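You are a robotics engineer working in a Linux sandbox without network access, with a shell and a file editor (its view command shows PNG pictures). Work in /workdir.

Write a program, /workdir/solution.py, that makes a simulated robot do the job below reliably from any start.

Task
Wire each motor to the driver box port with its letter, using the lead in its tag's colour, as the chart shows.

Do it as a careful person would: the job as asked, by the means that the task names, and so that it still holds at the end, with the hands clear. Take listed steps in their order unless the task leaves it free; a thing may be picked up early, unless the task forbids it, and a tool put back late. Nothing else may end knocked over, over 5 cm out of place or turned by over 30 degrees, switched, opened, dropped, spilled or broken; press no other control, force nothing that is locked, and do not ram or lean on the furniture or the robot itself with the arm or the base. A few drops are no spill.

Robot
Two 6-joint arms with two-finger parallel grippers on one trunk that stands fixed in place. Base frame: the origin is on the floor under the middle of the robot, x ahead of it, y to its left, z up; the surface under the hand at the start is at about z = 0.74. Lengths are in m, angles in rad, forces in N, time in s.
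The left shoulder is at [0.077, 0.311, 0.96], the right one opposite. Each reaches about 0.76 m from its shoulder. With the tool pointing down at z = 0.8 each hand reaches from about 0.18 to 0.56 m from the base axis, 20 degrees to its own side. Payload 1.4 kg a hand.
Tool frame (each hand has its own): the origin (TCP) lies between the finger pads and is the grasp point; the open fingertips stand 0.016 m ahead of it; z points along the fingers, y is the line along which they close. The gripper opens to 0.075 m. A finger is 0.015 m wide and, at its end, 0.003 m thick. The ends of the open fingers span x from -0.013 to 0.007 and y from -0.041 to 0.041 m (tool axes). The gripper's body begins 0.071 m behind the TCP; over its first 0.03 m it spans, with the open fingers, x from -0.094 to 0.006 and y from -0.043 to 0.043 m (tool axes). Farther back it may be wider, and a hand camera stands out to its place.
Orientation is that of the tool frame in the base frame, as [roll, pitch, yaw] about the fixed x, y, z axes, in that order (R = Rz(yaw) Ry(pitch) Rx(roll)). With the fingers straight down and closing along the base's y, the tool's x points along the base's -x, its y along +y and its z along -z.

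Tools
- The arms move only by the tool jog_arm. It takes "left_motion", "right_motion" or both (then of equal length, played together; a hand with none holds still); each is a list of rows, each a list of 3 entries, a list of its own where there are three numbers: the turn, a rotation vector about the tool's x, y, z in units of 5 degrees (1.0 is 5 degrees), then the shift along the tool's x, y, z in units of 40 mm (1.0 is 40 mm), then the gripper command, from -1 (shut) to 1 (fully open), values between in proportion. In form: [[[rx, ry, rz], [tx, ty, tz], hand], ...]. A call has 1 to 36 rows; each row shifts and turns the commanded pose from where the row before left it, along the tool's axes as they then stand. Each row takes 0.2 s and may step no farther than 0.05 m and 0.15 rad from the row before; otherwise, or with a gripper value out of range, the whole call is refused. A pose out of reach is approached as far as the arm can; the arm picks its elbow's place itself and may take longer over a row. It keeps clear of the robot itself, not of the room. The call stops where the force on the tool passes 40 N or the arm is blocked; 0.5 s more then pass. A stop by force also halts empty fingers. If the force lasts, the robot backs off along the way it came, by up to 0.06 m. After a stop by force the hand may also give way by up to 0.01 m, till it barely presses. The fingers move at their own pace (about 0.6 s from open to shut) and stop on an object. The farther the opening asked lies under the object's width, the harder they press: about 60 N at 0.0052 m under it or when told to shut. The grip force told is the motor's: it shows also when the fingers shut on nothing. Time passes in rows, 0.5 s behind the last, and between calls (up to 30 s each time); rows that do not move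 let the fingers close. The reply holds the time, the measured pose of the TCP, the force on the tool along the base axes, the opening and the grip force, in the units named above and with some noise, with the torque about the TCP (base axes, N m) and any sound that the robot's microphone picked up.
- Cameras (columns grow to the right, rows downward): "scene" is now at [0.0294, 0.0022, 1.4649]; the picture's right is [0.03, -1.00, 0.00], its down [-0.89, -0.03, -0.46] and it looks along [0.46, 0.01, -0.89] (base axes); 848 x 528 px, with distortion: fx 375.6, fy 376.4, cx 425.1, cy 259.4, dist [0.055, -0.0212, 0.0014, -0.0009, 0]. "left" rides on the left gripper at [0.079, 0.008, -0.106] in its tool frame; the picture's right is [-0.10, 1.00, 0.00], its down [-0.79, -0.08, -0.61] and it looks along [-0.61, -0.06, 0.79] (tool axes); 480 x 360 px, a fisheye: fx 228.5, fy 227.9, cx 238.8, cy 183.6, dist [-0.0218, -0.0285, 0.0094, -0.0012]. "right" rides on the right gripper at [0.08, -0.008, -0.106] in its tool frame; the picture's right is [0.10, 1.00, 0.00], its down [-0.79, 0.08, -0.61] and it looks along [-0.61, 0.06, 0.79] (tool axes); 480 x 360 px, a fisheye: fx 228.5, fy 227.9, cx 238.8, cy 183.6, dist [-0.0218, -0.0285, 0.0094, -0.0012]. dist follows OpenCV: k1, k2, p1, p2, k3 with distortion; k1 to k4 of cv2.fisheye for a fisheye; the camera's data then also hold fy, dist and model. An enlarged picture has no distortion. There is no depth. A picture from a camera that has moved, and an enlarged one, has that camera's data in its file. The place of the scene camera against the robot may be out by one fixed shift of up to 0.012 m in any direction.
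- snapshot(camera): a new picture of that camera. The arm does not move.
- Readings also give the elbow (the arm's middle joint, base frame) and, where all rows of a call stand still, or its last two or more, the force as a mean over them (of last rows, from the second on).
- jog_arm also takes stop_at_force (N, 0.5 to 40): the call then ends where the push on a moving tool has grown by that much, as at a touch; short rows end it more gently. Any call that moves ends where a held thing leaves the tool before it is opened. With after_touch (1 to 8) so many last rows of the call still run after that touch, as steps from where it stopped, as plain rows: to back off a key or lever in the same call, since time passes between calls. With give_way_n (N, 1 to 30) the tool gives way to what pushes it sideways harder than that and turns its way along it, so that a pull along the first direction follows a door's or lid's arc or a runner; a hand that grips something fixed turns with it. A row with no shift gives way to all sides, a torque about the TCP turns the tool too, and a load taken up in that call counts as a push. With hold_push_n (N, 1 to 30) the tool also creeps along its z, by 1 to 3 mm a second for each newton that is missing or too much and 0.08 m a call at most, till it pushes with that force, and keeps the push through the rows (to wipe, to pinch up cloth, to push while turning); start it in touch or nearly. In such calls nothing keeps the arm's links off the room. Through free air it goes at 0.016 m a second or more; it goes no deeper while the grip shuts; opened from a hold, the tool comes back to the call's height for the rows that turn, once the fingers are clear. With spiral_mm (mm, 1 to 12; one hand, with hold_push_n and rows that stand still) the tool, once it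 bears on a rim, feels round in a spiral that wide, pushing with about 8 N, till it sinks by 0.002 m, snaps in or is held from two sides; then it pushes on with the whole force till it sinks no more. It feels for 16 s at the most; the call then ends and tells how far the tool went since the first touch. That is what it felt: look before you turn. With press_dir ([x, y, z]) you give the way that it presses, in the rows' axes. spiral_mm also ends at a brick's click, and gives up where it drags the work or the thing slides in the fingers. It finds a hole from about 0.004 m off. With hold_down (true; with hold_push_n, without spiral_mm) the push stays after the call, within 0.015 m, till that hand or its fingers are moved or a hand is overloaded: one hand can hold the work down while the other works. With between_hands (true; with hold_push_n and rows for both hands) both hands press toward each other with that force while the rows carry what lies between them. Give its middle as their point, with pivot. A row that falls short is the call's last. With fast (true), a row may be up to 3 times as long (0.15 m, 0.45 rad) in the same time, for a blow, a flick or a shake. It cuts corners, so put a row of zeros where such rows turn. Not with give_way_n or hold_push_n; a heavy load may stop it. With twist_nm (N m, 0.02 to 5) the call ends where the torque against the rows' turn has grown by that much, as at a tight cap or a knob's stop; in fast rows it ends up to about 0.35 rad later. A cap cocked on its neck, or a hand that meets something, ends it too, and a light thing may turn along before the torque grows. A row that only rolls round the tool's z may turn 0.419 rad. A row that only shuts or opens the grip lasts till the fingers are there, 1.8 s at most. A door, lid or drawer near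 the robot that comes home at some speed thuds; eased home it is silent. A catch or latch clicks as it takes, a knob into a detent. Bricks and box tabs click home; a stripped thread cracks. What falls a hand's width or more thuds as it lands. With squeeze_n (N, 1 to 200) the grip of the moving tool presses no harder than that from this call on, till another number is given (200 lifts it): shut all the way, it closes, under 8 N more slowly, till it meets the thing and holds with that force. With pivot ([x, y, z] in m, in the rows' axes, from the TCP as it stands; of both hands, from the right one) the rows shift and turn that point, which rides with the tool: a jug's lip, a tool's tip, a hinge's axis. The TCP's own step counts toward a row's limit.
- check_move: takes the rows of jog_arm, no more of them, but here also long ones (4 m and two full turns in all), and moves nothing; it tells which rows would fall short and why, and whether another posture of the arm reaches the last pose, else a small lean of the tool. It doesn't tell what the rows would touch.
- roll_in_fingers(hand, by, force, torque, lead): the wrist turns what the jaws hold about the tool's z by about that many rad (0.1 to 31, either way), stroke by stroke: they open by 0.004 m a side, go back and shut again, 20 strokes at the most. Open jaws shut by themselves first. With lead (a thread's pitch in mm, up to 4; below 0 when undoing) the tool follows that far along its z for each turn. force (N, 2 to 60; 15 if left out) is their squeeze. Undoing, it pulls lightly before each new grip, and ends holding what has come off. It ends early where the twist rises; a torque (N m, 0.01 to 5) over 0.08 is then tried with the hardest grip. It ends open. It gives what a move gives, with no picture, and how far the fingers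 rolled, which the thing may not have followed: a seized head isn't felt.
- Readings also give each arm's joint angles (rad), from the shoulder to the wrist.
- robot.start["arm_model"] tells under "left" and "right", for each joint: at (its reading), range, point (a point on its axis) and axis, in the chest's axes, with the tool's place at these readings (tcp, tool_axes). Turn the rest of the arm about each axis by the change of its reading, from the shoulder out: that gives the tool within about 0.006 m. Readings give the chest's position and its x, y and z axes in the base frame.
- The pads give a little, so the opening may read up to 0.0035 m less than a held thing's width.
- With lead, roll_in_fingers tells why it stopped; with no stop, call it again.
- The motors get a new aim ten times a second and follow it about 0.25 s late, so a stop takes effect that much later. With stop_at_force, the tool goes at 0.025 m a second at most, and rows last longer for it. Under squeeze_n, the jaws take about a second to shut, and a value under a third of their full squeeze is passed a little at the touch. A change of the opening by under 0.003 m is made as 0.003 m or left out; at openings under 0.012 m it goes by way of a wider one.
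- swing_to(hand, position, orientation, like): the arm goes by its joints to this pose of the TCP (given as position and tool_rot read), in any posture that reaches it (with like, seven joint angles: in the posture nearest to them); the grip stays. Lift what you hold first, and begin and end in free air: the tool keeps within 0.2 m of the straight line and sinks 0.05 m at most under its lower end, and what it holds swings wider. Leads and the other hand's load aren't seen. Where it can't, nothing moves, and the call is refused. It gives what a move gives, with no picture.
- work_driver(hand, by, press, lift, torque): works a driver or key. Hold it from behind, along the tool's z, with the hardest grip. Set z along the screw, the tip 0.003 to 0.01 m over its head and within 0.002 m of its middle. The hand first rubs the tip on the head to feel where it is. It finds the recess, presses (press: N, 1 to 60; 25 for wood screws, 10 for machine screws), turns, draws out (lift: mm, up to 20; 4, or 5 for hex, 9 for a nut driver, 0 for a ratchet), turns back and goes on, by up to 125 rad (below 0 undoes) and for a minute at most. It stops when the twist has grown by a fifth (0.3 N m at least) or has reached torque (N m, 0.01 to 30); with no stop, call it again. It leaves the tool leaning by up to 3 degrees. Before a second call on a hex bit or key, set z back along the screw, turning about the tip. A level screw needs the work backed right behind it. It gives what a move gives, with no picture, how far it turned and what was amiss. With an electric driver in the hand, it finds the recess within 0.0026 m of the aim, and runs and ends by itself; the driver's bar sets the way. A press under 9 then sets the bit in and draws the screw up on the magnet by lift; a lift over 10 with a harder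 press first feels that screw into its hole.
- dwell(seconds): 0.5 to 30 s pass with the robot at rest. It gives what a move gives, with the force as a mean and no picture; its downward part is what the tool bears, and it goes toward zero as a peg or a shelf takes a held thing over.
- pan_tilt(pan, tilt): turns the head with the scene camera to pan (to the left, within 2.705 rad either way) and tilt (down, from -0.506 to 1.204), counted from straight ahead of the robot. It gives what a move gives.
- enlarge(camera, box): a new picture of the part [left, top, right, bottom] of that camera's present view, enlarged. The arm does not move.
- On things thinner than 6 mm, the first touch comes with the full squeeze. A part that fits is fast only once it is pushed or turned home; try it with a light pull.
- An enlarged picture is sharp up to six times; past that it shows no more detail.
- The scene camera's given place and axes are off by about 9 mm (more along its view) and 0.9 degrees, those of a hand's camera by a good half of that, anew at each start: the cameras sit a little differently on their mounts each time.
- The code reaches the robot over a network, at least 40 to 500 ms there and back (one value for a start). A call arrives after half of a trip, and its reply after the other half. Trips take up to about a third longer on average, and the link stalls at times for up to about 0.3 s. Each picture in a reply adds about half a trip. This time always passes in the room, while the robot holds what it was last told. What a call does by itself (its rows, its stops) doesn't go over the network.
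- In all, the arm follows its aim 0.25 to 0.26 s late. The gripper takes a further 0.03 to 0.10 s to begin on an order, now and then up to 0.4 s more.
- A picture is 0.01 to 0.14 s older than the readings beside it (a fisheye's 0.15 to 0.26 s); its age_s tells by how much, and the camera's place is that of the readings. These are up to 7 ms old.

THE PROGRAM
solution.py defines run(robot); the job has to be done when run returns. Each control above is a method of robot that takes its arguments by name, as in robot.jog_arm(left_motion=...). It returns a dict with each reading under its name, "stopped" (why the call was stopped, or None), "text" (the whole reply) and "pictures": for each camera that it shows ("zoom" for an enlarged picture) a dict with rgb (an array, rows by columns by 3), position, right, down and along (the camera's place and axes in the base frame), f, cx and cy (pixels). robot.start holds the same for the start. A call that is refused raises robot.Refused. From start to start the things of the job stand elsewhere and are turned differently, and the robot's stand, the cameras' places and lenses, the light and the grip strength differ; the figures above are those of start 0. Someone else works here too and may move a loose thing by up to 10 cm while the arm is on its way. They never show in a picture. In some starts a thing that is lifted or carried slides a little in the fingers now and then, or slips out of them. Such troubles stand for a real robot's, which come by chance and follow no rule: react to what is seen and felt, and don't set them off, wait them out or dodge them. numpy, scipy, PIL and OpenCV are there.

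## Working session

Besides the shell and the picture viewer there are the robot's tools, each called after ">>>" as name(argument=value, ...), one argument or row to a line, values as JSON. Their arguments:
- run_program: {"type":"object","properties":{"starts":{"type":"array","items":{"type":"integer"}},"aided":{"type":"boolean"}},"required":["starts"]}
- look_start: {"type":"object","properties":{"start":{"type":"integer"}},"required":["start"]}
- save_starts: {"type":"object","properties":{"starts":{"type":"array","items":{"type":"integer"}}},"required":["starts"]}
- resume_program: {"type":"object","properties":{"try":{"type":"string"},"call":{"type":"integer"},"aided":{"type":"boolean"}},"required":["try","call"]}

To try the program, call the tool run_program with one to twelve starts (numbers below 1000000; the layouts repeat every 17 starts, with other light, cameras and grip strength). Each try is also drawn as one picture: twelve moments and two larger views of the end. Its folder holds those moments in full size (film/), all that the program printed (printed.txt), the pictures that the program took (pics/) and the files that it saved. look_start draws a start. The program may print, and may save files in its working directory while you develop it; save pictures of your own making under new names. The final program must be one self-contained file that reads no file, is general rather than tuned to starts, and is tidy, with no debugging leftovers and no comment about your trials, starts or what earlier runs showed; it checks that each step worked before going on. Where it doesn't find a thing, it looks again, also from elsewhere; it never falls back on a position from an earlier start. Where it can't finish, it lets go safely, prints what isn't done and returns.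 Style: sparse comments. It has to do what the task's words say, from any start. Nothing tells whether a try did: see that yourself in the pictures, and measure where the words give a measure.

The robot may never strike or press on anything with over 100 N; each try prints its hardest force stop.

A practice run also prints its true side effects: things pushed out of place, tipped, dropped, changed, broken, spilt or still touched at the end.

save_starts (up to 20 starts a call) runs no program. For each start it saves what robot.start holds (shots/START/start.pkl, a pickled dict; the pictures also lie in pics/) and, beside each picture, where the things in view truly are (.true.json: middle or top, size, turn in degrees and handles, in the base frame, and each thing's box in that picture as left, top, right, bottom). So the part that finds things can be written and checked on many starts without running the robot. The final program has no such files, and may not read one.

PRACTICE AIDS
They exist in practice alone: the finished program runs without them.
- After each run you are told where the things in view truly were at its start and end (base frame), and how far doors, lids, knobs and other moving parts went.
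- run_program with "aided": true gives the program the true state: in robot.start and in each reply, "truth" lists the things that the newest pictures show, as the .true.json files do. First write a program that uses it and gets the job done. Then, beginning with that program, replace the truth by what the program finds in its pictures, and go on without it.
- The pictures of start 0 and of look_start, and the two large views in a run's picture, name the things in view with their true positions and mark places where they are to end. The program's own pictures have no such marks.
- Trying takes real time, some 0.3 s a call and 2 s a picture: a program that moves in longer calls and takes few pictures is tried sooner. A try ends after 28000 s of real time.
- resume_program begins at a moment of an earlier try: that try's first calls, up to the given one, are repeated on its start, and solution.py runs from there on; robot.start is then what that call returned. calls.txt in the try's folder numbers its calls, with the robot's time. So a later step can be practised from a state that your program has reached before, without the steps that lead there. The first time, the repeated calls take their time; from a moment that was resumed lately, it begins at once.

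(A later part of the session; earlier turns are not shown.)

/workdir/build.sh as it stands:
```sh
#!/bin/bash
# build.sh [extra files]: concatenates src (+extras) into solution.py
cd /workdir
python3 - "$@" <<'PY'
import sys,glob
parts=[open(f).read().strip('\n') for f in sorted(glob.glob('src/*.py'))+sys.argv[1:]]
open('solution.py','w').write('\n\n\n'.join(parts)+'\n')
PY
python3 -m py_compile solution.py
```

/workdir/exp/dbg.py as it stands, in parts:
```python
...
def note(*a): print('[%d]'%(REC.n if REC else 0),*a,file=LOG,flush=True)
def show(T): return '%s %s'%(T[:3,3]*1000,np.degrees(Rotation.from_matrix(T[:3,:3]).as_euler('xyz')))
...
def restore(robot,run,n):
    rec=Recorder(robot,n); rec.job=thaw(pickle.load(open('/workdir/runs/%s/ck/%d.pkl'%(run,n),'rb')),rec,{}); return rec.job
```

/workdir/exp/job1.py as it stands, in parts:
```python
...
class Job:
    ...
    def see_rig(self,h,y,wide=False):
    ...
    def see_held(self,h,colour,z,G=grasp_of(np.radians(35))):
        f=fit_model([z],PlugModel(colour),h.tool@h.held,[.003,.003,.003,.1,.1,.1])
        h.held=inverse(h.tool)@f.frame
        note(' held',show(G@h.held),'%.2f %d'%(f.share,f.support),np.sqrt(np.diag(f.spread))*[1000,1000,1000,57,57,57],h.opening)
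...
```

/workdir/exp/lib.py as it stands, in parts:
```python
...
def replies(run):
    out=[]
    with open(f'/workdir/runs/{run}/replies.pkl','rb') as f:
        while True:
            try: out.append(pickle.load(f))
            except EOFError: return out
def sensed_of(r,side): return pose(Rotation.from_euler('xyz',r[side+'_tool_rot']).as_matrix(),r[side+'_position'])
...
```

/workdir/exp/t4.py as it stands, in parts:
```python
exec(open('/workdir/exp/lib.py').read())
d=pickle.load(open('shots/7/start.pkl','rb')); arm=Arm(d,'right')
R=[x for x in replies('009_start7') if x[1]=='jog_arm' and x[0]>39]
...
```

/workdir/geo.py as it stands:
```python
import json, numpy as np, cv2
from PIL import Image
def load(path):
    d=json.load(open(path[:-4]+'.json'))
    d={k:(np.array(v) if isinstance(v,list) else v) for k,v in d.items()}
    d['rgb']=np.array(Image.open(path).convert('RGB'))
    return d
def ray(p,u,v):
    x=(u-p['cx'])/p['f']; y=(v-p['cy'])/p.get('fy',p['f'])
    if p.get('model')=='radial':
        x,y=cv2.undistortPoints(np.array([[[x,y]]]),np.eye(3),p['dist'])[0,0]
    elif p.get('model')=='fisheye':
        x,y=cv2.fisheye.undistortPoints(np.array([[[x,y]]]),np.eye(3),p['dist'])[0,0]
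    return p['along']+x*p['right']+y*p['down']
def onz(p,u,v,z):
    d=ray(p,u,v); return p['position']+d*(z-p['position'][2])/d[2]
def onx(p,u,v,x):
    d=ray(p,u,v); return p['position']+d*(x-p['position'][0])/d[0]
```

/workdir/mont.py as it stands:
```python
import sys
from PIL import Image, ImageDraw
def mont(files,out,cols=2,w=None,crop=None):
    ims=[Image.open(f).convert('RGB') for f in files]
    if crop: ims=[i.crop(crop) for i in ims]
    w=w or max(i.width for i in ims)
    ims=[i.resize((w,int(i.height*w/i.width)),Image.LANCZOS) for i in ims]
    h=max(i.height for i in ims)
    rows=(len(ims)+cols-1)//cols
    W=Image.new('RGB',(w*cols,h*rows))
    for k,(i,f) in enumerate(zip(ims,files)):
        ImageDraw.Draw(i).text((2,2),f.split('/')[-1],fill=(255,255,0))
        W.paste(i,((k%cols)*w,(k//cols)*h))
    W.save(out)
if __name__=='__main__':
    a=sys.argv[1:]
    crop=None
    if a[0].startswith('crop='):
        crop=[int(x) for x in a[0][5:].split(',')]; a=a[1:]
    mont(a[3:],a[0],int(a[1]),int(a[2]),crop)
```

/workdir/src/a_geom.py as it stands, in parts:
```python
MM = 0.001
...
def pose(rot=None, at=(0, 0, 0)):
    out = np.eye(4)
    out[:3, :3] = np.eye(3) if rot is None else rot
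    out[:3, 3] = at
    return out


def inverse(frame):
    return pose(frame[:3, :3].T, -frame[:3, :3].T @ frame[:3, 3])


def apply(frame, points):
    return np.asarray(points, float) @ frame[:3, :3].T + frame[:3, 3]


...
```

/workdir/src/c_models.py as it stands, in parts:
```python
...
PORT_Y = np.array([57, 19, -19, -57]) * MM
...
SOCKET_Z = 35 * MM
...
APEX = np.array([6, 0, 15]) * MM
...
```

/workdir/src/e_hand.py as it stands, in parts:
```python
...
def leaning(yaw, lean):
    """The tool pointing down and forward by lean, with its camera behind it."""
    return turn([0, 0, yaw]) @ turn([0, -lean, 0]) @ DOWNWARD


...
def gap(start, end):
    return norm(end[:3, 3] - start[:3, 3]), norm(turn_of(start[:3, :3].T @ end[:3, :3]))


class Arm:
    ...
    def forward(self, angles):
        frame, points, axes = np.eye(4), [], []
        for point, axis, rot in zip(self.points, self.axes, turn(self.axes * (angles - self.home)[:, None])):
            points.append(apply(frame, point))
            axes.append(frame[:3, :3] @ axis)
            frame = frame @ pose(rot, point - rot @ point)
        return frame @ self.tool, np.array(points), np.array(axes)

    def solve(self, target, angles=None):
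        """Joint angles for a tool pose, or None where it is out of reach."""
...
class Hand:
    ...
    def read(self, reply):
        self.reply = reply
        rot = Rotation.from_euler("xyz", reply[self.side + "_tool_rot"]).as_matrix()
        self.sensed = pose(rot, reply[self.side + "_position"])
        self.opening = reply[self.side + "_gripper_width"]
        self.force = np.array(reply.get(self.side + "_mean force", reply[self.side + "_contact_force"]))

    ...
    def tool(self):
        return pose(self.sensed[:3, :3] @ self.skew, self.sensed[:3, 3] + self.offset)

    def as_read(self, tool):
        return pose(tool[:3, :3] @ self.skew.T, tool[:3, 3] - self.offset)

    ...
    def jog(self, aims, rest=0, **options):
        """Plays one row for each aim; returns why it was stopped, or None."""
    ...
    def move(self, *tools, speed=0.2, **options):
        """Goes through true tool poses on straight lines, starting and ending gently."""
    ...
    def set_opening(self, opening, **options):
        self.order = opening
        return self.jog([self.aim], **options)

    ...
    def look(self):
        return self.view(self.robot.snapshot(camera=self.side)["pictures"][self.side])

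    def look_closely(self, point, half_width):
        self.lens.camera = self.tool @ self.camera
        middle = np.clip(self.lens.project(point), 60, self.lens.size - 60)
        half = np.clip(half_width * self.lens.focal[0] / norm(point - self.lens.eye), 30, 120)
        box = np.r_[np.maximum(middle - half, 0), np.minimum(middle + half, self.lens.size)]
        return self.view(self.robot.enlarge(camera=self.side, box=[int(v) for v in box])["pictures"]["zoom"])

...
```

View /workdir/tmp/a.png

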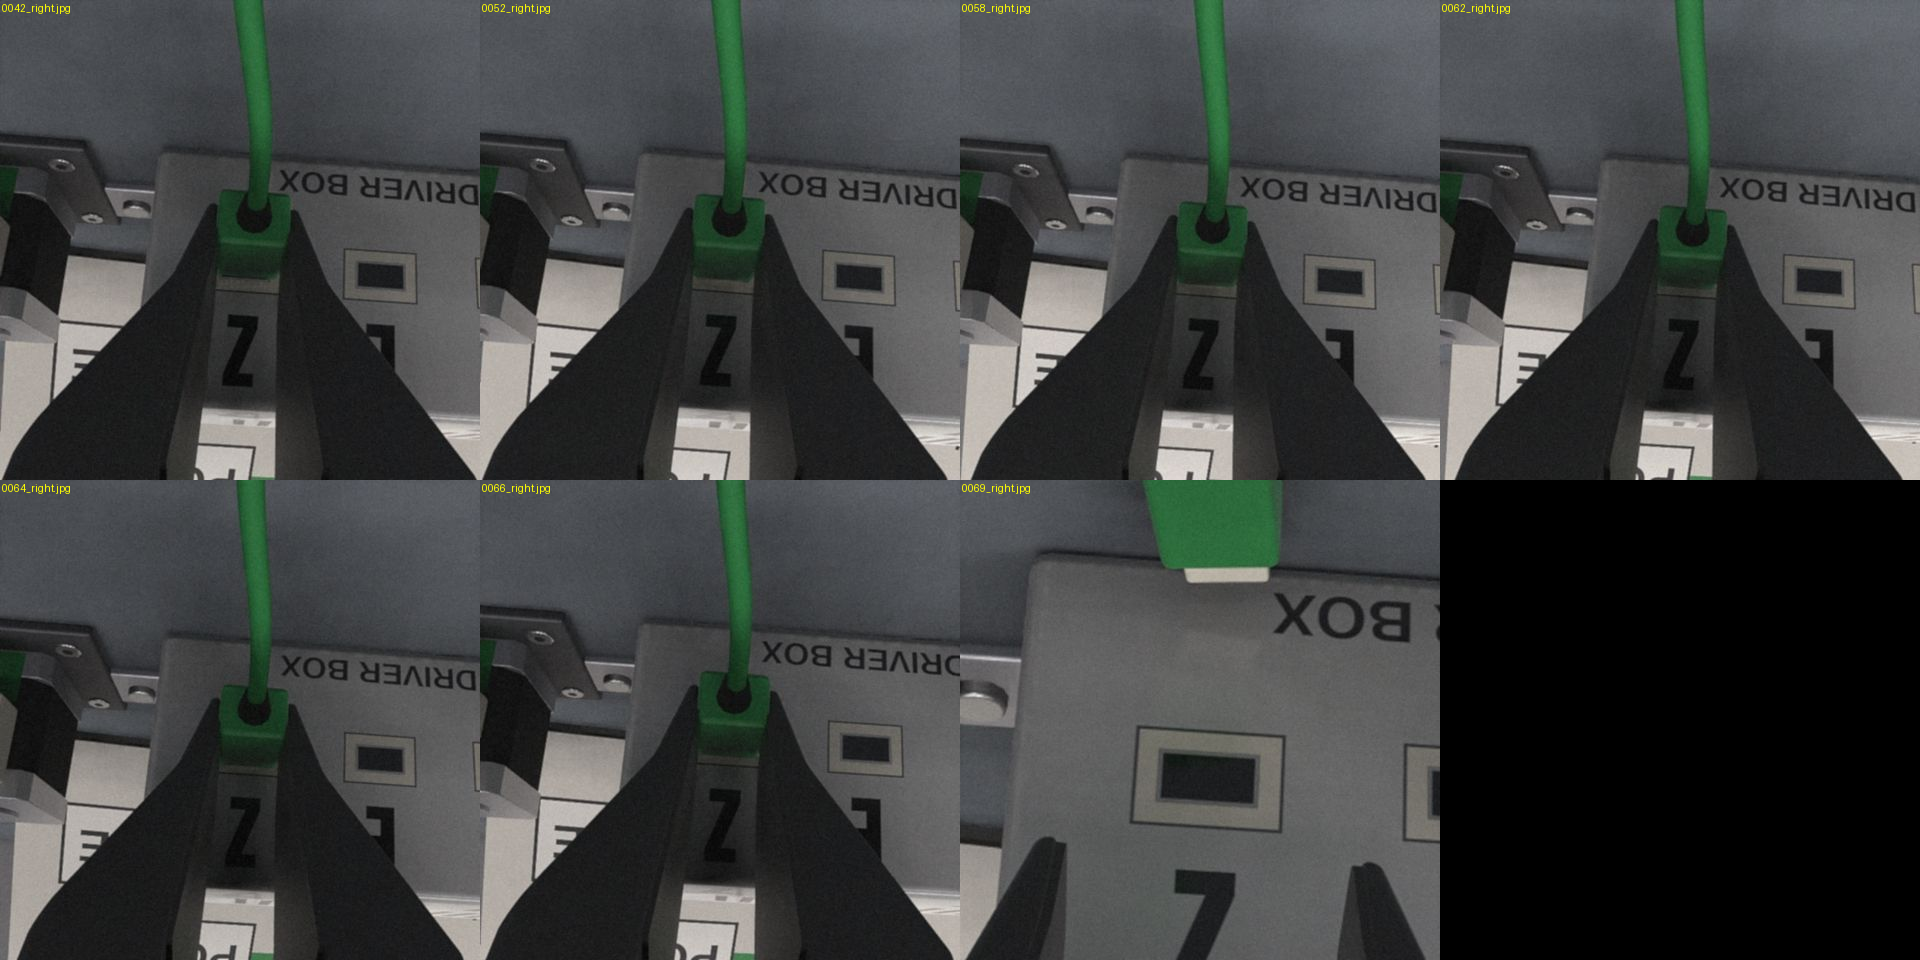

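```bash
cd /workdir && head -3 runs/012_start7/calls.txt; tail -12 runs/012_start7/calls.txt; cat > exp/e8.py <<'E'
K=np.array([80,80,80,10,10,10.])
def loaded(h,tool,force,point):
    q=h.arm.solve(h.as_read(tool)); T,P,A=h.arm.forward(q)
    tau=np.cross(A,point-h.offset-P)@force
    return h.arm.forward(q+tau/K)[0]
def run(robot):
    J=restore(robot,'012_start7',64); h=J.hands['right']; y=PORT_Y[3]; colour='green'; o=J.hands['left']
    seat=J.rig@pose(at=(-13*MM,y,SOCKET_Z))
    def at(back): return seat@pose(at=(-back,0,0))@inverse(h.held)
    def now(): return inverse(seat)@h.tool@h.held
    def rep(tag): note(tag,show(now()),'aim',show(inverse(seat)@pose(h.aim[:3,:3]@h.skew,h.aim[:3,3]+h.offset)@h.held),h.force,np.array(h.reply['right_ft_torque'])*10)
    o.offset=np.array([-0.017,0.014,-0.002])
    o.move(pose(leaning(0,0.4),apply(J.rig,(-0.1,0.25,0.12))),pose(leaning(-1.2,0.55),apply(J.rig,(-0.05,y+0.11,0.075))))
    o.look(); o.look_closely(seat[:3,3],0.035)
    for F,Fz in ((16,0),(17,-1),(18,-3),(19,-5),(20,-7),(22,-9)):
        d=-now()[0,3]
        goal=at(max(d-0.001,0))
        stop=h.jog([loaded(h,goal,np.array([F,0,Fz]),apply(goal@h.held,(0.021,0,0)))],rest=1); rep('F %d'%F)
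        z=J.see_rig(h,y); J.see_held(h,colour,z); rep('  seen')
        o.look_closely(seat[:3,3],0.035)
        if 'click' in h.reply['text'] or stop: break
    h.move(pose(at=(0.003,0,0))@at(0),speed=0.15); rep('relaxed'); z=J.see_rig(h,y); J.see_held(h,colour,z); rep('  seen')
    o.look_closely(seat[:3,3],0.035)
    h.set_opening(0.028)
    o.look_closely(seat[:3,3],0.035)
E
./build.sh exp/dbg.py exp/job1.py exp/e8.py
```

```text
1 1.4 s jog_arm
2 2.9 s jog_arm
3 4.0 s pan_tilt
60 54.9 s enlarge
61 56.4 s jog_arm
62 56.5 s enlarge
63 57.9 s jog_arm
64 58.1 s enlarge
65 60.1 s jog_arm
66 60.2 s enlarge
67 61.5 s jog_arm
68 63.1 s jog_arm
69 63.2 s enlarge
70 66.8 s jog_arm
71 66.9 s enlarge
```

>>> resume_program(
  try="012_start7",
  call=64,
)

```text
start 7: the program ran to its end; ended at 69 s after 11 calls; force stops 0; side effects: none; picture: runs/013_start7/film.png
truly, at the start (base frame, m): red lead middle [0.573, -0.321, 0.743]; red plug middle [0.676, -0.314, 0.746], turned -103.0 degrees; red plug middle [0.663, -0.373, 0.746], turned -103.0 degrees; yellow lead middle [0.412, 0.503, 0.743]; yellow plug middle [0.512, 0.474, 0.746], turned -123.0 degrees; yellow plug middle [0.479, 0.424, 0.746], turned -123.0 degrees; green lead middle [0.424, -0.5, 0.743]; green plug middle [0.524, -0.474, 0.746], turned -59.0 degrees; green plug middle [0.493, -0.423, 0.746], turned -59.0 degrees; blue lead middle [0.58, 0.343, 0.743]; blue plug middle [0.677, 0.308, 0.746], turned -93.0 degrees; blue plug middle [0.681, 0.368, 0.746], turned -93.0 degrees
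truly, at the end (base frame, m): red lead middle [0.573, -0.321, 0.743]; green lead middle [0.38, -0.112, 0.749]; green plug middle [0.417, -0.244, 0.746], turned -148.0 degrees; green plug middle [0.497, -0.057, 0.774], turned -90.0 degrees; blue lead middle [0.58, 0.343, 0.743]; wiring chart middle [0.728, 0.034, 0.873], turned -98.0 degrees
```

```bash
cd /workdir; grep -v ' rig ' runs/013_start7/log.txt | cut -c1-200; python3 mont.py tmp/a.png 4 480 runs/013_start7/p/*left.jpg
```

```text
[68]    SAYS ['heard: snap', 'stops so far: 1', 'stopped in row 2 (right hand): the arm was blocked; the commanded pose is now the measured one']
[68] F 16 [-2.2 -1.  -1.8] [ 0.3 -0.1 -0.2] aim [-2.2 -1.  -1.8] [ 0.3 -0.1 -0.2] [-2.  -0.9  0.1] [-0.4  1.8  0.8]
[69]  held [-3.1  0.2 -1.3] [0.8 7.6 1.1] 0.77 30 [1.4 0.3 0.3 2.2 0.5 1.2] 0.0149
[69]   seen [-1.   0.  -1.3] [1.1 7.7 0.5] aim [-1.   0.  -1.3] [1.1 7.7 0.5] [-2.  -0.9  0.1] [-0.4  1.8  0.8]
[71]    SAYS ['stops so far: 1']
[71] relaxed [ 0.5  0.1 -4.1] [-0.   1.2 -0. ] aim [ 3. -0. -0.] [0. 0. 0.] [-2.9 -0.9  1.9] [0.4 0.5 0.2]
[72]  held [-2.7  0.3 -4.1] [ 1.2 18.4  1.2] 0.77 20 [2.5 1.2 0.1 1.9 0.3 5.2] 0.0149
[72]   seen [-0.1  0.3 -6.1] [ 0.5 12.2 -0.2] aim [ 2.5  0.1 -2. ] [ 0.5 11.  -0.2] [-2.9 -0.9  1.9] [0.4 0.5 0.2]
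[74]    SAYS ['stops so far: 1']
```

View /workdir/tmp/a.png

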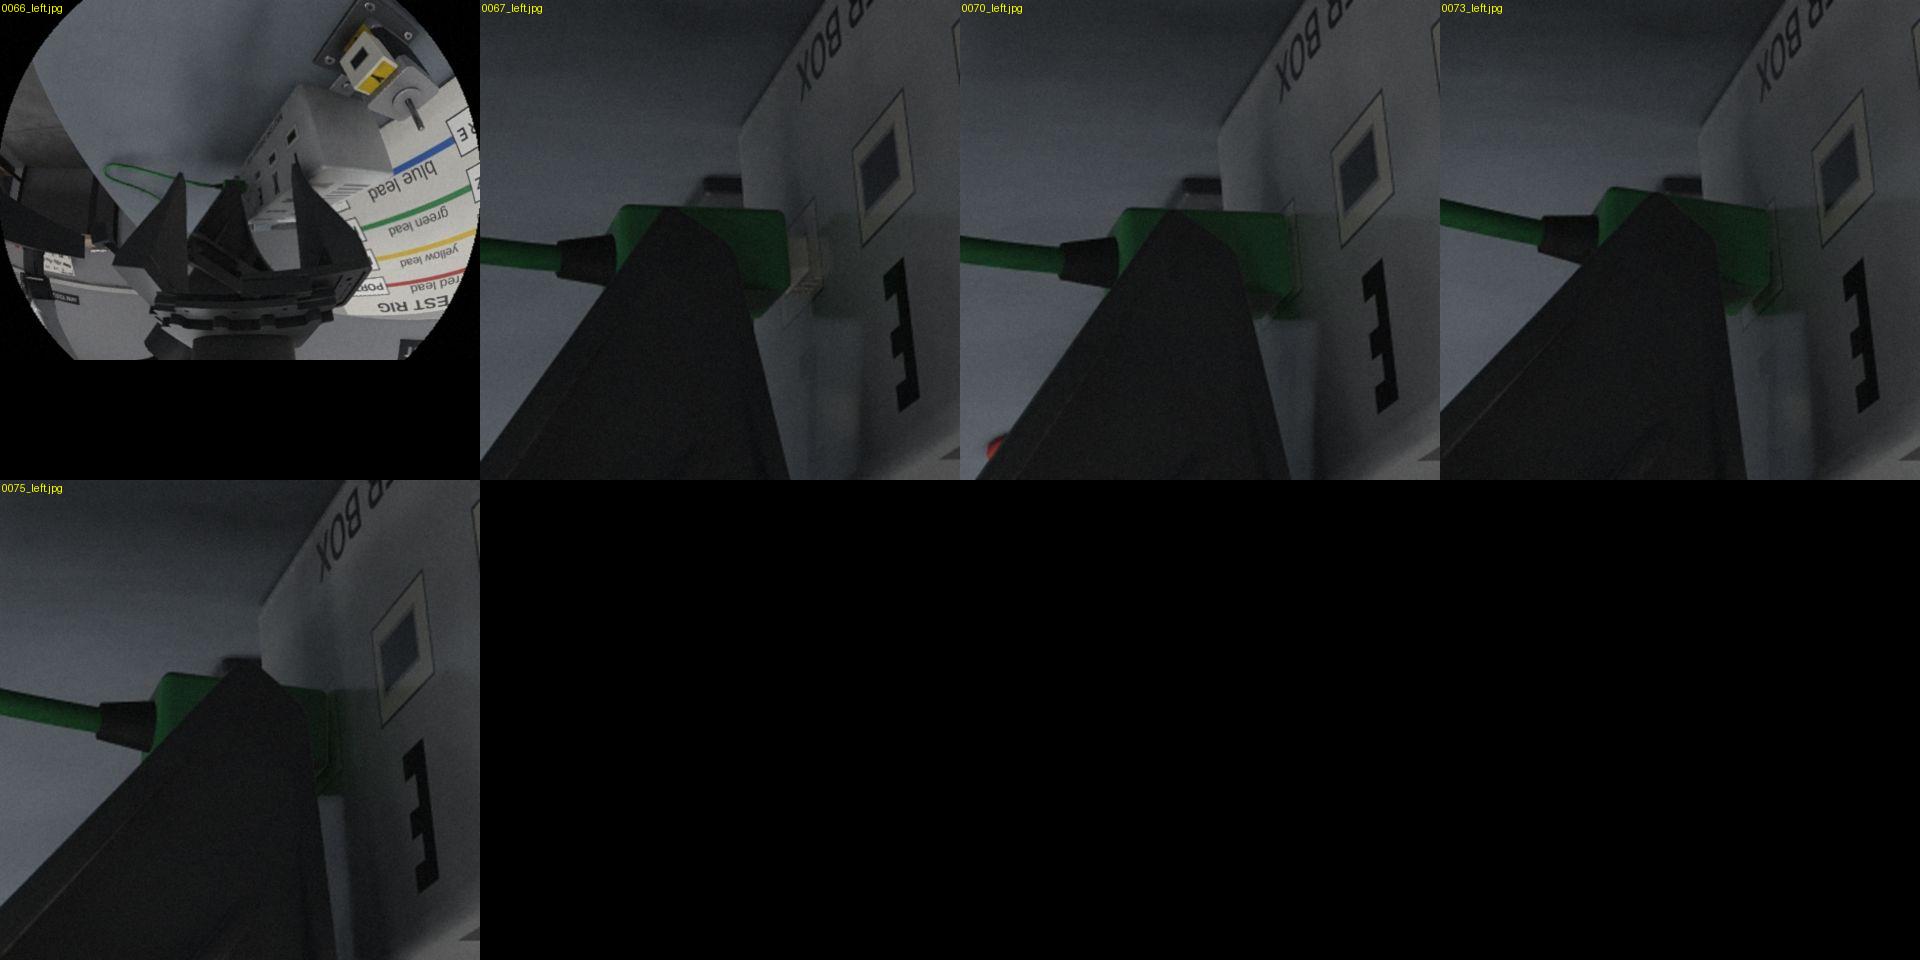

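```bash
cd /workdir
cat > exp/t5.py <<'E'
exec(open('/workdir/exp/lib.py').read())
d=pickle.load(open('shots/7/start.pkl','rb')); arm=Arm(d,'right')
np.set_printoptions(precision=3)
for run,ns in (('010_start7',(72,74,76)),('012_start7',(59,61,63)),('013_start7',(68,))):
    R=replies(run)
    for i,(n,name,kw,r,aims) in enumerate(R):
        if n in ns:
            S=sensed_of(R[i-1][3],'right'); q=arm.solve(S); qc=arm.solve(aims['right'],q)
            print(run,n,qc-q,np.array(gap(S,aims['right'])),r['stopped'],r['time_s']-R[i-1][3]['time_s'])
print(arm.limits); T,P,A=arm.forward(q); print(apply(inverse(T),P))
print(r.keys()); print(r['text'][-400:])
E
python3 exp/t5.py
```

```text
Traceback (most recent call last):
  File "/workdir/exp/t5.py", line 8, in <module>
    S=sensed_of(R[i-1][3],'right'); q=arm.solve(S); qc=arm.solve(aims['right'],q)
  File "<string>", line 27, in sensed_of
KeyError: 'right_tool_rot'
```

```bash
cd /workdir && python3 - <<'E'
s=open('exp/t5.py').read()
s=s.replace("R=replies(run)","R=[x for x in replies(run) if x[1]=='jog_arm']")
open('exp/t5.py','w').write(s)
E
python3 exp/t5.py
```

```text
010_start7 72 [-0.043 -0.019 -0.068 -0.277  0.113  0.008] [0.112 0.394] None 1.5
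010_start7 74 [-0.048 -0.021 -0.078 -0.314  0.133  0.01 ] [0.127 0.451] None 1.5
010_start7 76 [-0.057 -0.031 -0.074 -0.371  0.14   0.002] [0.144 0.51 ] stopped in row 3 (right hand): the arm was blocked; the commanded pose is now the measured one 2.0
012_start7 59 [-0.028 -0.011 -0.046 -0.207  0.083  0.009] [0.079 0.287] None 1.5999999999999943
012_start7 61 [-0.041 -0.021 -0.054 -0.274  0.093 -0.006] [0.104 0.367] None 1.6000000000000014
012_start7 63 [-0.048 -0.019 -0.079 -0.292  0.109  0.   ] [0.121 0.416] None 1.5
013_start7 68 [-0.052 -0.027 -0.08  -0.31   0.119 -0.009] [0.129 0.441] stopped in row 2 (right hand): the arm was blocked; the commanded pose is now the measured one 2.0
[[-2.583  3.019]
 [-1.536  2.059]
 [ 0.035  3.054]
 [-1.536  1.536]
 [ 0.035  3.107]
 [-2.059  2.059]]
[[ 0.281 -0.257 -0.343]
 [ 0.245 -0.247 -0.368]
 [ 0.014 -0.143 -0.445]
 [-0.056 -0.021 -0.236]
 [-0.078  0.02  -0.166]
 [-0.044 -0.    -0.131]]
dict_keys(['stopped', 'text', 'time_s', 'left_position', 'left_tool_rot', 'left_contact_force', 'left_mean force', 'left_ft_torque', 'left_gripper_width', 'left_grip_force', 'left_joint angles', 'left_elbow', 'right_position', 'right_tool_rot', 'right_contact_force', 'right_mean force', 'right_ft_torque', 'right_gripper_width', 'right_grip_force', 'right_joint angles', 'right_elbow', "right joints allow a turn about the tool's z of", 'chest position', 'chest axes', 'head pan, tilt', 'stops so far'])
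ght_ft_torque: [0.05, 0.12, 0.02]
right_gripper_width: 0.0279
right_grip_force: 0.0
right_joint angles: [0.59, 0.75, 0.0, 1.744, 0.068, 1.969, 0.51]
right_elbow: [0.2259, -0.1889, 1.1529]
right joints allow a turn about the tool's z of: [1.571, 0.0]
chest position: [-0.0, 0.0001, 0.9602]
chest axes: [[1.0, 0.0, 0.0], [0.0, 1.0, 0.0], [0.0, 0.0, 1.0]]
head pan, tilt: [-0.002, 1.028]
stops so far: 1
```

```bash
cd /workdir && cat > exp/e9.py <<'E'
K=np.array([80,80,80,10,10,10.])
def loaded(h,tool,force,point):
    q=h.arm.solve(h.as_read(tool)); T,P,A=h.arm.forward(q)
    tau=np.cross(A,point-h.offset-P)@force
    return h.arm.forward(q+tau/K)[0]
def run(robot):
    J=restore(robot,'012_start7',64); h=J.hands['right']; y=PORT_Y[3]; colour='green'; o=J.hands['left']
    seat=J.rig@pose(at=(-13*MM,y,SOCKET_Z))
    def at(back): return seat@pose(at=(-back,0,0))@inverse(h.held)
    def now(): return inverse(seat)@h.tool@h.held
    def rep(tag): note(tag,show(now()),'aim',show(inverse(seat)@pose(h.aim[:3,:3]@h.skew,h.aim[:3,3]+h.offset)@h.held),h.force,np.array(h.reply['right_ft_torque'])*10,h.reply['time_s'])
    goal=at(-0.001)
    def L(F,Fz=0): return loaded(h,goal,np.array([F,0,Fz]),apply(goal@h.held,(0.021,0,0)))
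    def relax():
        if gap(h.aim,h.sensed)[0]>0.02: h.jog([L(f) for f in (16,12,8,4,2)])
        else: h.jog([L(2)])
        rep('relaxed')
    h.jog([h.aim]*3); rep('still')
    for F in (15.5,16,16.5,17,17.5,18,19,20):
        stop=h.jog([L(F)]); rep('one row %.1f'%F)
        if stop: break
    relax()
    h.jog([L(f) for f in (5,8,11,14,17,20)]); rep('ramp'); relax()
    h.jog([L(f) for f in (5,8,11,14,17,20,17,14,11,8,5,2)]); rep('pulse'); 
    h.jog([L(f,-0.3*f) for f in (5,8,11,14,17,20)],rest=2); rep('ramp fz'); relax()
    h.jog([L(f) for f in (5,8,11,14,17,20)],stop_at_force=35); rep('ramp saf'); relax()
    J.see_rig(h,y); rep('seen')
E
./build.sh exp/dbg.py exp/job1.py exp/e9.py
```

```text
(no output)
```

>>> resume_program(
  try="012_start7",
  call=64,
)

```text
start 7: the program ran to its end; ended at 82 s after 13 calls; force stops 0; side effects: rig green lead is still touched; picture: runs/014_start7/film.png
truly, at the start (base frame, m): red lead middle [0.573, -0.321, 0.743]; red plug middle [0.676, -0.314, 0.746], turned -103.0 degrees; red plug middle [0.663, -0.373, 0.746], turned -103.0 degrees; yellow lead middle [0.412, 0.503, 0.743]; yellow plug middle [0.512, 0.474, 0.746], turned -123.0 degrees; yellow plug middle [0.479, 0.424, 0.746], turned -123.0 degrees; green lead middle [0.424, -0.5, 0.743]; green plug middle [0.524, -0.474, 0.746], turned -59.0 degrees; green plug middle [0.493, -0.423, 0.746], turned -59.0 degrees; blue lead middle [0.58, 0.343, 0.743]; blue plug middle [0.677, 0.308, 0.746], turned -93.0 degrees; blue plug middle [0.681, 0.368, 0.746], turned -93.0 degrees
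truly, at the end (base frame, m): red lead middle [0.573, -0.321, 0.743]; yellow lead middle [0.412, 0.503, 0.743]; yellow plug middle [0.512, 0.474, 0.746], turned -123.0 degrees; yellow plug middle [0.479, 0.424, 0.746], turned -123.0 degrees; green lead middle [0.381, -0.112, 0.752]; green plug middle [0.417, -0.244, 0.746], turned -148.0 degrees; green plug middle [0.497, -0.057, 0.776], turned -91.0 degrees; blue lead middle [0.58, 0.343, 0.743]; blue plug middle [0.677, 0.308, 0.746], turned -93.0 degrees; blue plug middle [0.681, 0.368, 0.746], turned -93.0 degrees; wiring chart middle [0.728, 0.034, 0.873], turned -98.0 degrees
```

```bash
cd /workdir; grep -v ' rig ' runs/014_start7/log.txt | cut -c1-200
```

```text
[65] still [-1.6  0.  -0.5] [ 0.1 -0.6 -0.5] aim [95.8  6.3 78.6] [  9.1 -21.6  -8.9] [-16.7  -1.9  -0.8] [ 0.3  0.2 -0.3] 59.4
[66]    SAYS ['heard: snap']
[66] one row 15.5 [ 2.5 -0.6 -0.1] [ 0.7 -0.9 -0.6] aim [100.7   4.3  84. ] [  9.2 -22.4  -9.2] [-16.6  -2.3  -4.5] [-1.2  4.1  0.3] 60.2
[67] one row 16.0 [ 2.8 -0.4 -0.2] [ 0.7 -0.9 -0.6] aim [103.5   4.1  87.3] [  9.6 -23.1  -9.6] [-22.4  -5.4   0.2] [0.4 2.7 0.2] 61.1
[68]    SAYS ['stops so far: 1', 'stopped in row 1 (right hand): the arm was blocked; the commanded pose is now the measured one']
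[68] one row 16.5 [-2.1 -1.1 -1.7] [0.2 0.5 0.5] aim [-2.1 -1.1 -1.7] [0.2 0.5 0.5] [-2.4 -1.6  0.9] [-1.4  1.1  0. ] 62.4
[69]    SAYS ['stops so far: 1']
[69] relaxed [-1.3 -0.8 -1.1] [ 0.   0.5 -0.1] aim [15.1  1.8  8.7] [ 0.9 -3.  -0.8] [-3.2 -1.3 -1.5] [0.4 1.8 1.4] 63.3
[70]    SAYS ['stops so far: 2', 'stopped in row 6 (right hand): the arm was blocked; the commanded pose is now the measured one']
[70] ramp [-2.1 -1.5 -1.4] [0.2 0.7 0.6] aim [-2.1 -1.5 -1.4] [0.2 0.7 0.6] [-5.3 -3.6 -1.4] [-0.9  0.8  0. ] 65.8
[71]    SAYS ['stops so far: 2']
[71] relaxed [-0.7 -0.8 -1.1] [ 0.4  0.3 -0.2] aim [15.1  1.8  8.7] [ 0.9 -3.  -0.8] [-7.5 -4.   0.8] [ 1.7 -1.2  1.1] 66.7
[72]    SAYS ['stops so far: 2']
[72] pulse [-1.1 -0.8 -0.7] [-0.4  0.6  0.1] aim [15.1  1.8  8.7] [ 0.9 -3.  -0.8] [-0.9  1.  -1.4] [-1.   2.7  1.9] 69.8
[73]    SAYS ['stops so far: 2']
[73] ramp fz [ 3.6 -0.9 -0.9] [ 0.1 -0.6 -0.3] aim [104.8  -4.5  70.8] [  8.7 -22.5 -10.3] [-20.3  -0.8   5.5] [ 3.1 -1.7  0.6] 72.0
[74]    SAYS ['stops so far: 2']
[74] relaxed [-1.  -1.1 -1.4] [-0.5 -0.  -0. ] aim [15.1  1.8  8.7] [ 0.9 -3.  -0.8] [-7.1 -3.4 -0.7] [-0.4  0.2  1.1] 73.6
[75]    SAYS ['stops so far: 3', 'stopped in row 6 (right hand): the arm was blocked; the commanded pose is now the measured one']
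[75] ramp saf [-2.2 -1.5 -1.4] [-0.8  0.5  0.6] aim [-2.2 -1.5 -1.4] [-0.8  0.5  0.6] [-5.6 -2.8 -0.7] [-1.8  1.6  0. ] 80.6
[76]    SAYS ['stops so far: 3']
[76] relaxed [-0.7 -0.8 -0.9] [-0.5  0.3 -0.1] aim [15.1  1.8  8.7] [ 0.9 -3.  -0.8] [-7.9 -2.6  1.7] [ 1.6 -1.5  0.3] 81.5
[77] seen [ 2.5 -0.2 -0.3] [-0.2 -0.  -0.3] aim [18.3  2.5  9.3] [ 1.2 -3.3 -1. ] [-7.9 -2.6  1.7] [ 1.6 -1.5  0.3] 81.5
```

```bash
cd /workdir
python3 - <<'E'
s=open('exp/t5.py').read()
s=s.replace("(('010_start7',(72,74,76)),('012_start7',(59,61,63)),('013_start7',(68,)))","(('014_start7',(66,67,68,73)),)")
s=s.replace("S=sensed_of(R[i-1][3],'right')","S=sensed_of(R[i-1 if r['stopped'] else i][3],'right')")
s=s[:s.index('print(arm.limits)')]
open('exp/t5.py','w').write(s)
E
python3 exp/t5.py; python3 - <<'E'
exec(open('/workdir/exp/lib.py').read())
R=replies('014_start7'); print([ (x[0],{k:v for k,v in x[3].items() if 'heard' in k or 'sound' in k}) for x in R[:3]])
d=pickle.load(open('shots/7/start.pkl','rb')); arm=Arm(d,'right')
K=np.array([80,80,80,10,10,10.])
np.set_printoptions(precision=3)
for lean in (35,40,45):
  for x,y in ((0.45,-0.33),(0.51,-0.33),(0.45,-0.2),(0.45,-0.05),(0.51,0.1),(0.45,0.13)):
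    T=pose(leaning(0,np.radians(lean)),(x-0.0215,y,0.77))@pose(at=-APEX); q=arm.solve(T)
    if q is None: print(lean,x,y,'no'); continue
    _,P,A=arm.forward(q); out=[]
    for F in ((16,0,0),(18,0,-4),(20,0,-6)):
        dq=np.cross(A,np.array([x+0.008,y,0.775])-P)@F/K; out.append((round(dq[3],2),round(float(gap(T,arm.forward(q+dq)[0])[0]),3)))
    print(lean,x,y,q,[(float(a),b) for a,b in out])
E
```

```text
014_start7 66 [-0.043 -0.025 -0.082 -0.287  0.123 -0.005] [0.123 0.42 ] None 0.8000000000000043
014_start7 67 [-0.045 -0.027 -0.082 -0.298  0.127 -0.005] [0.127 0.435] None 0.8999999999999986
014_start7 68 [-0.046 -0.028 -0.084 -0.308  0.131 -0.005] [0.131 0.449] stopped in row 1 (right hand): the arm was blocked; the commanded pose is now the measured one 1.2999999999999972
014_start7 73 [-0.056 -0.006 -0.059 -0.332  0.131  0.003] [0.118 0.433] None 2.200000000000003
[(65, {}), (66, {'heard': 'snap'}), (67, {})]
35 0.45 -0.33 [-0.098  0.353  2.374 -0.194  1.514 -0.08 ] [(-0.37, 0.146), (-0.36, 0.137), (-0.38, 0.142)]
35 0.51 -0.33 [-0.082  0.515  2.103 -0.086  1.524 -0.067] [(-0.37, 0.145), (-0.36, 0.134), (-0.38, 0.138)]
35 0.45 -0.2 [ 0.316  0.392  2.305 -0.143  1.75   0.262] [(-0.36, 0.139), (-0.35, 0.13), (-0.37, 0.134)]
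35 0.45 -0.05 [0.686 0.601 1.927 0.117 1.942 0.59 ] [(-0.29, 0.119), (-0.29, 0.108), (-0.3, 0.111)]
35 0.51 0.1 [0.831 1.168 0.841 0.691 2.008 0.731] [(-0.26, 0.116), (-0.25, 0.106), (-0.27, 0.109)]
35 0.45 0.13 [0.953 1.102 0.964 0.69  2.057 0.856] [(-0.22, 0.111), (-0.22, 0.104), (-0.23, 0.108)]
40 0.45 -0.33 [-0.103  0.337  2.469 -0.36   1.504 -0.079] [(-0.35, 0.142), (-0.34, 0.131), (-0.35, 0.134)]
40 0.51 -0.33 [-0.085  0.491  2.205 -0.251  1.516 -0.066] [(-0.36, 0.142), (-0.34, 0.128), (-0.35, 0.13)]
40 0.45 -0.2 [ 0.332  0.375  2.397 -0.302  1.781  0.258] [(-0.34, 0.135), (-0.32, 0.123), (-0.33, 0.126)]
40 0.45 -0.05 [ 0.711  0.579  2.014 -0.018  2.003  0.583] [(-0.28, 0.113), (-0.26, 0.101), (-0.27, 0.102)]
40 0.51 0.1 [0.852 1.097 1.015 0.524 2.075 0.718] [(-0.24, 0.112), (-0.23, 0.1), (-0.24, 0.102)]
40 0.45 0.13 [0.977 1.051 1.096 0.555 2.132 0.848] [(-0.21, 0.106), (-0.2, 0.098), (-0.21, 0.101)]
45 0.45 -0.33 [-0.108  0.339  2.558 -0.538  1.494 -0.077] [(-0.34, 0.137), (-0.31, 0.123), (-0.32, 0.125)]
45 0.51 -0.33 [-0.089  0.482  2.299 -0.423  1.508 -0.063] [(-0.34, 0.138), (-0.31, 0.121), (-0.32, 0.122)]
45 0.45 -0.2 [ 0.348  0.374  2.484 -0.471  1.814  0.251] [(-0.32, 0.129), (-0.29, 0.116), (-0.3, 0.117)]
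45 0.45 -0.05 [ 0.737  0.568  2.095 -0.159  2.065  0.57 ] [(-0.26, 0.106), (-0.24, 0.092), (-0.24, 0.092)]
45 0.51 0.1 [0.873 1.049 1.153 0.369 2.143 0.7  ] [(-0.23, 0.107), (-0.21, 0.093), (-0.21, 0.095)]
45 0.45 0.13 [1.001 1.015 1.207 0.425 2.208 0.834] [(-0.19, 0.101), (-0.18, 0.091), (-0.18, 0.094)]
```

```bash
cd /workdir; ls; wc -l src/*.py exp/*.py; cat build.sh
```

```text
__pycache__
build.sh
exp
geo.py
kin.py
mont.py
pics
runs
shots
solution.py
src
start0
tmp
    9 src/0_head.py
  159 src/a_geom.py
  181 src/b_edges.py
  142 src/c_models.py
   75 src/d_leads.py
   57 src/d_scene.py
  169 src/e_hand.py
   37 exp/base.py
   44 exp/click.py
   49 exp/dbg.py
   31 exp/e2.py
  103 exp/e3.py
   21 exp/e4.py
   28 exp/e5.py
   16 exp/e6.py
   29 exp/e7.py
   25 exp/e8.py
   27 exp/e9.py
   33 exp/fingerfit.py
   74 exp/job1.py
   38 exp/lib.py
   73 exp/plugfit.py
   19 exp/rect.py
   75 exp/rigfit.py
   12 exp/s1.py
   25 exp/t1.py
   16 exp/t2.py
   24 exp/t3.py
   25 exp/t4.py
    9 exp/t5.py
 1625 total
#!/bin/bash
# build.sh [extra files]: concatenates src (+extras) into solution.py
cd /workdir
python3 - "$@" <<'PY'
import sys,glob
parts=[open(f).read().strip('\n') for f in sorted(glob.glob('src/*.py'))+sys.argv[1:]]
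open('solution.py','w').write('\n\n\n'.join(parts)+'\n')
PY
python3 -m py_compile solution.py
```

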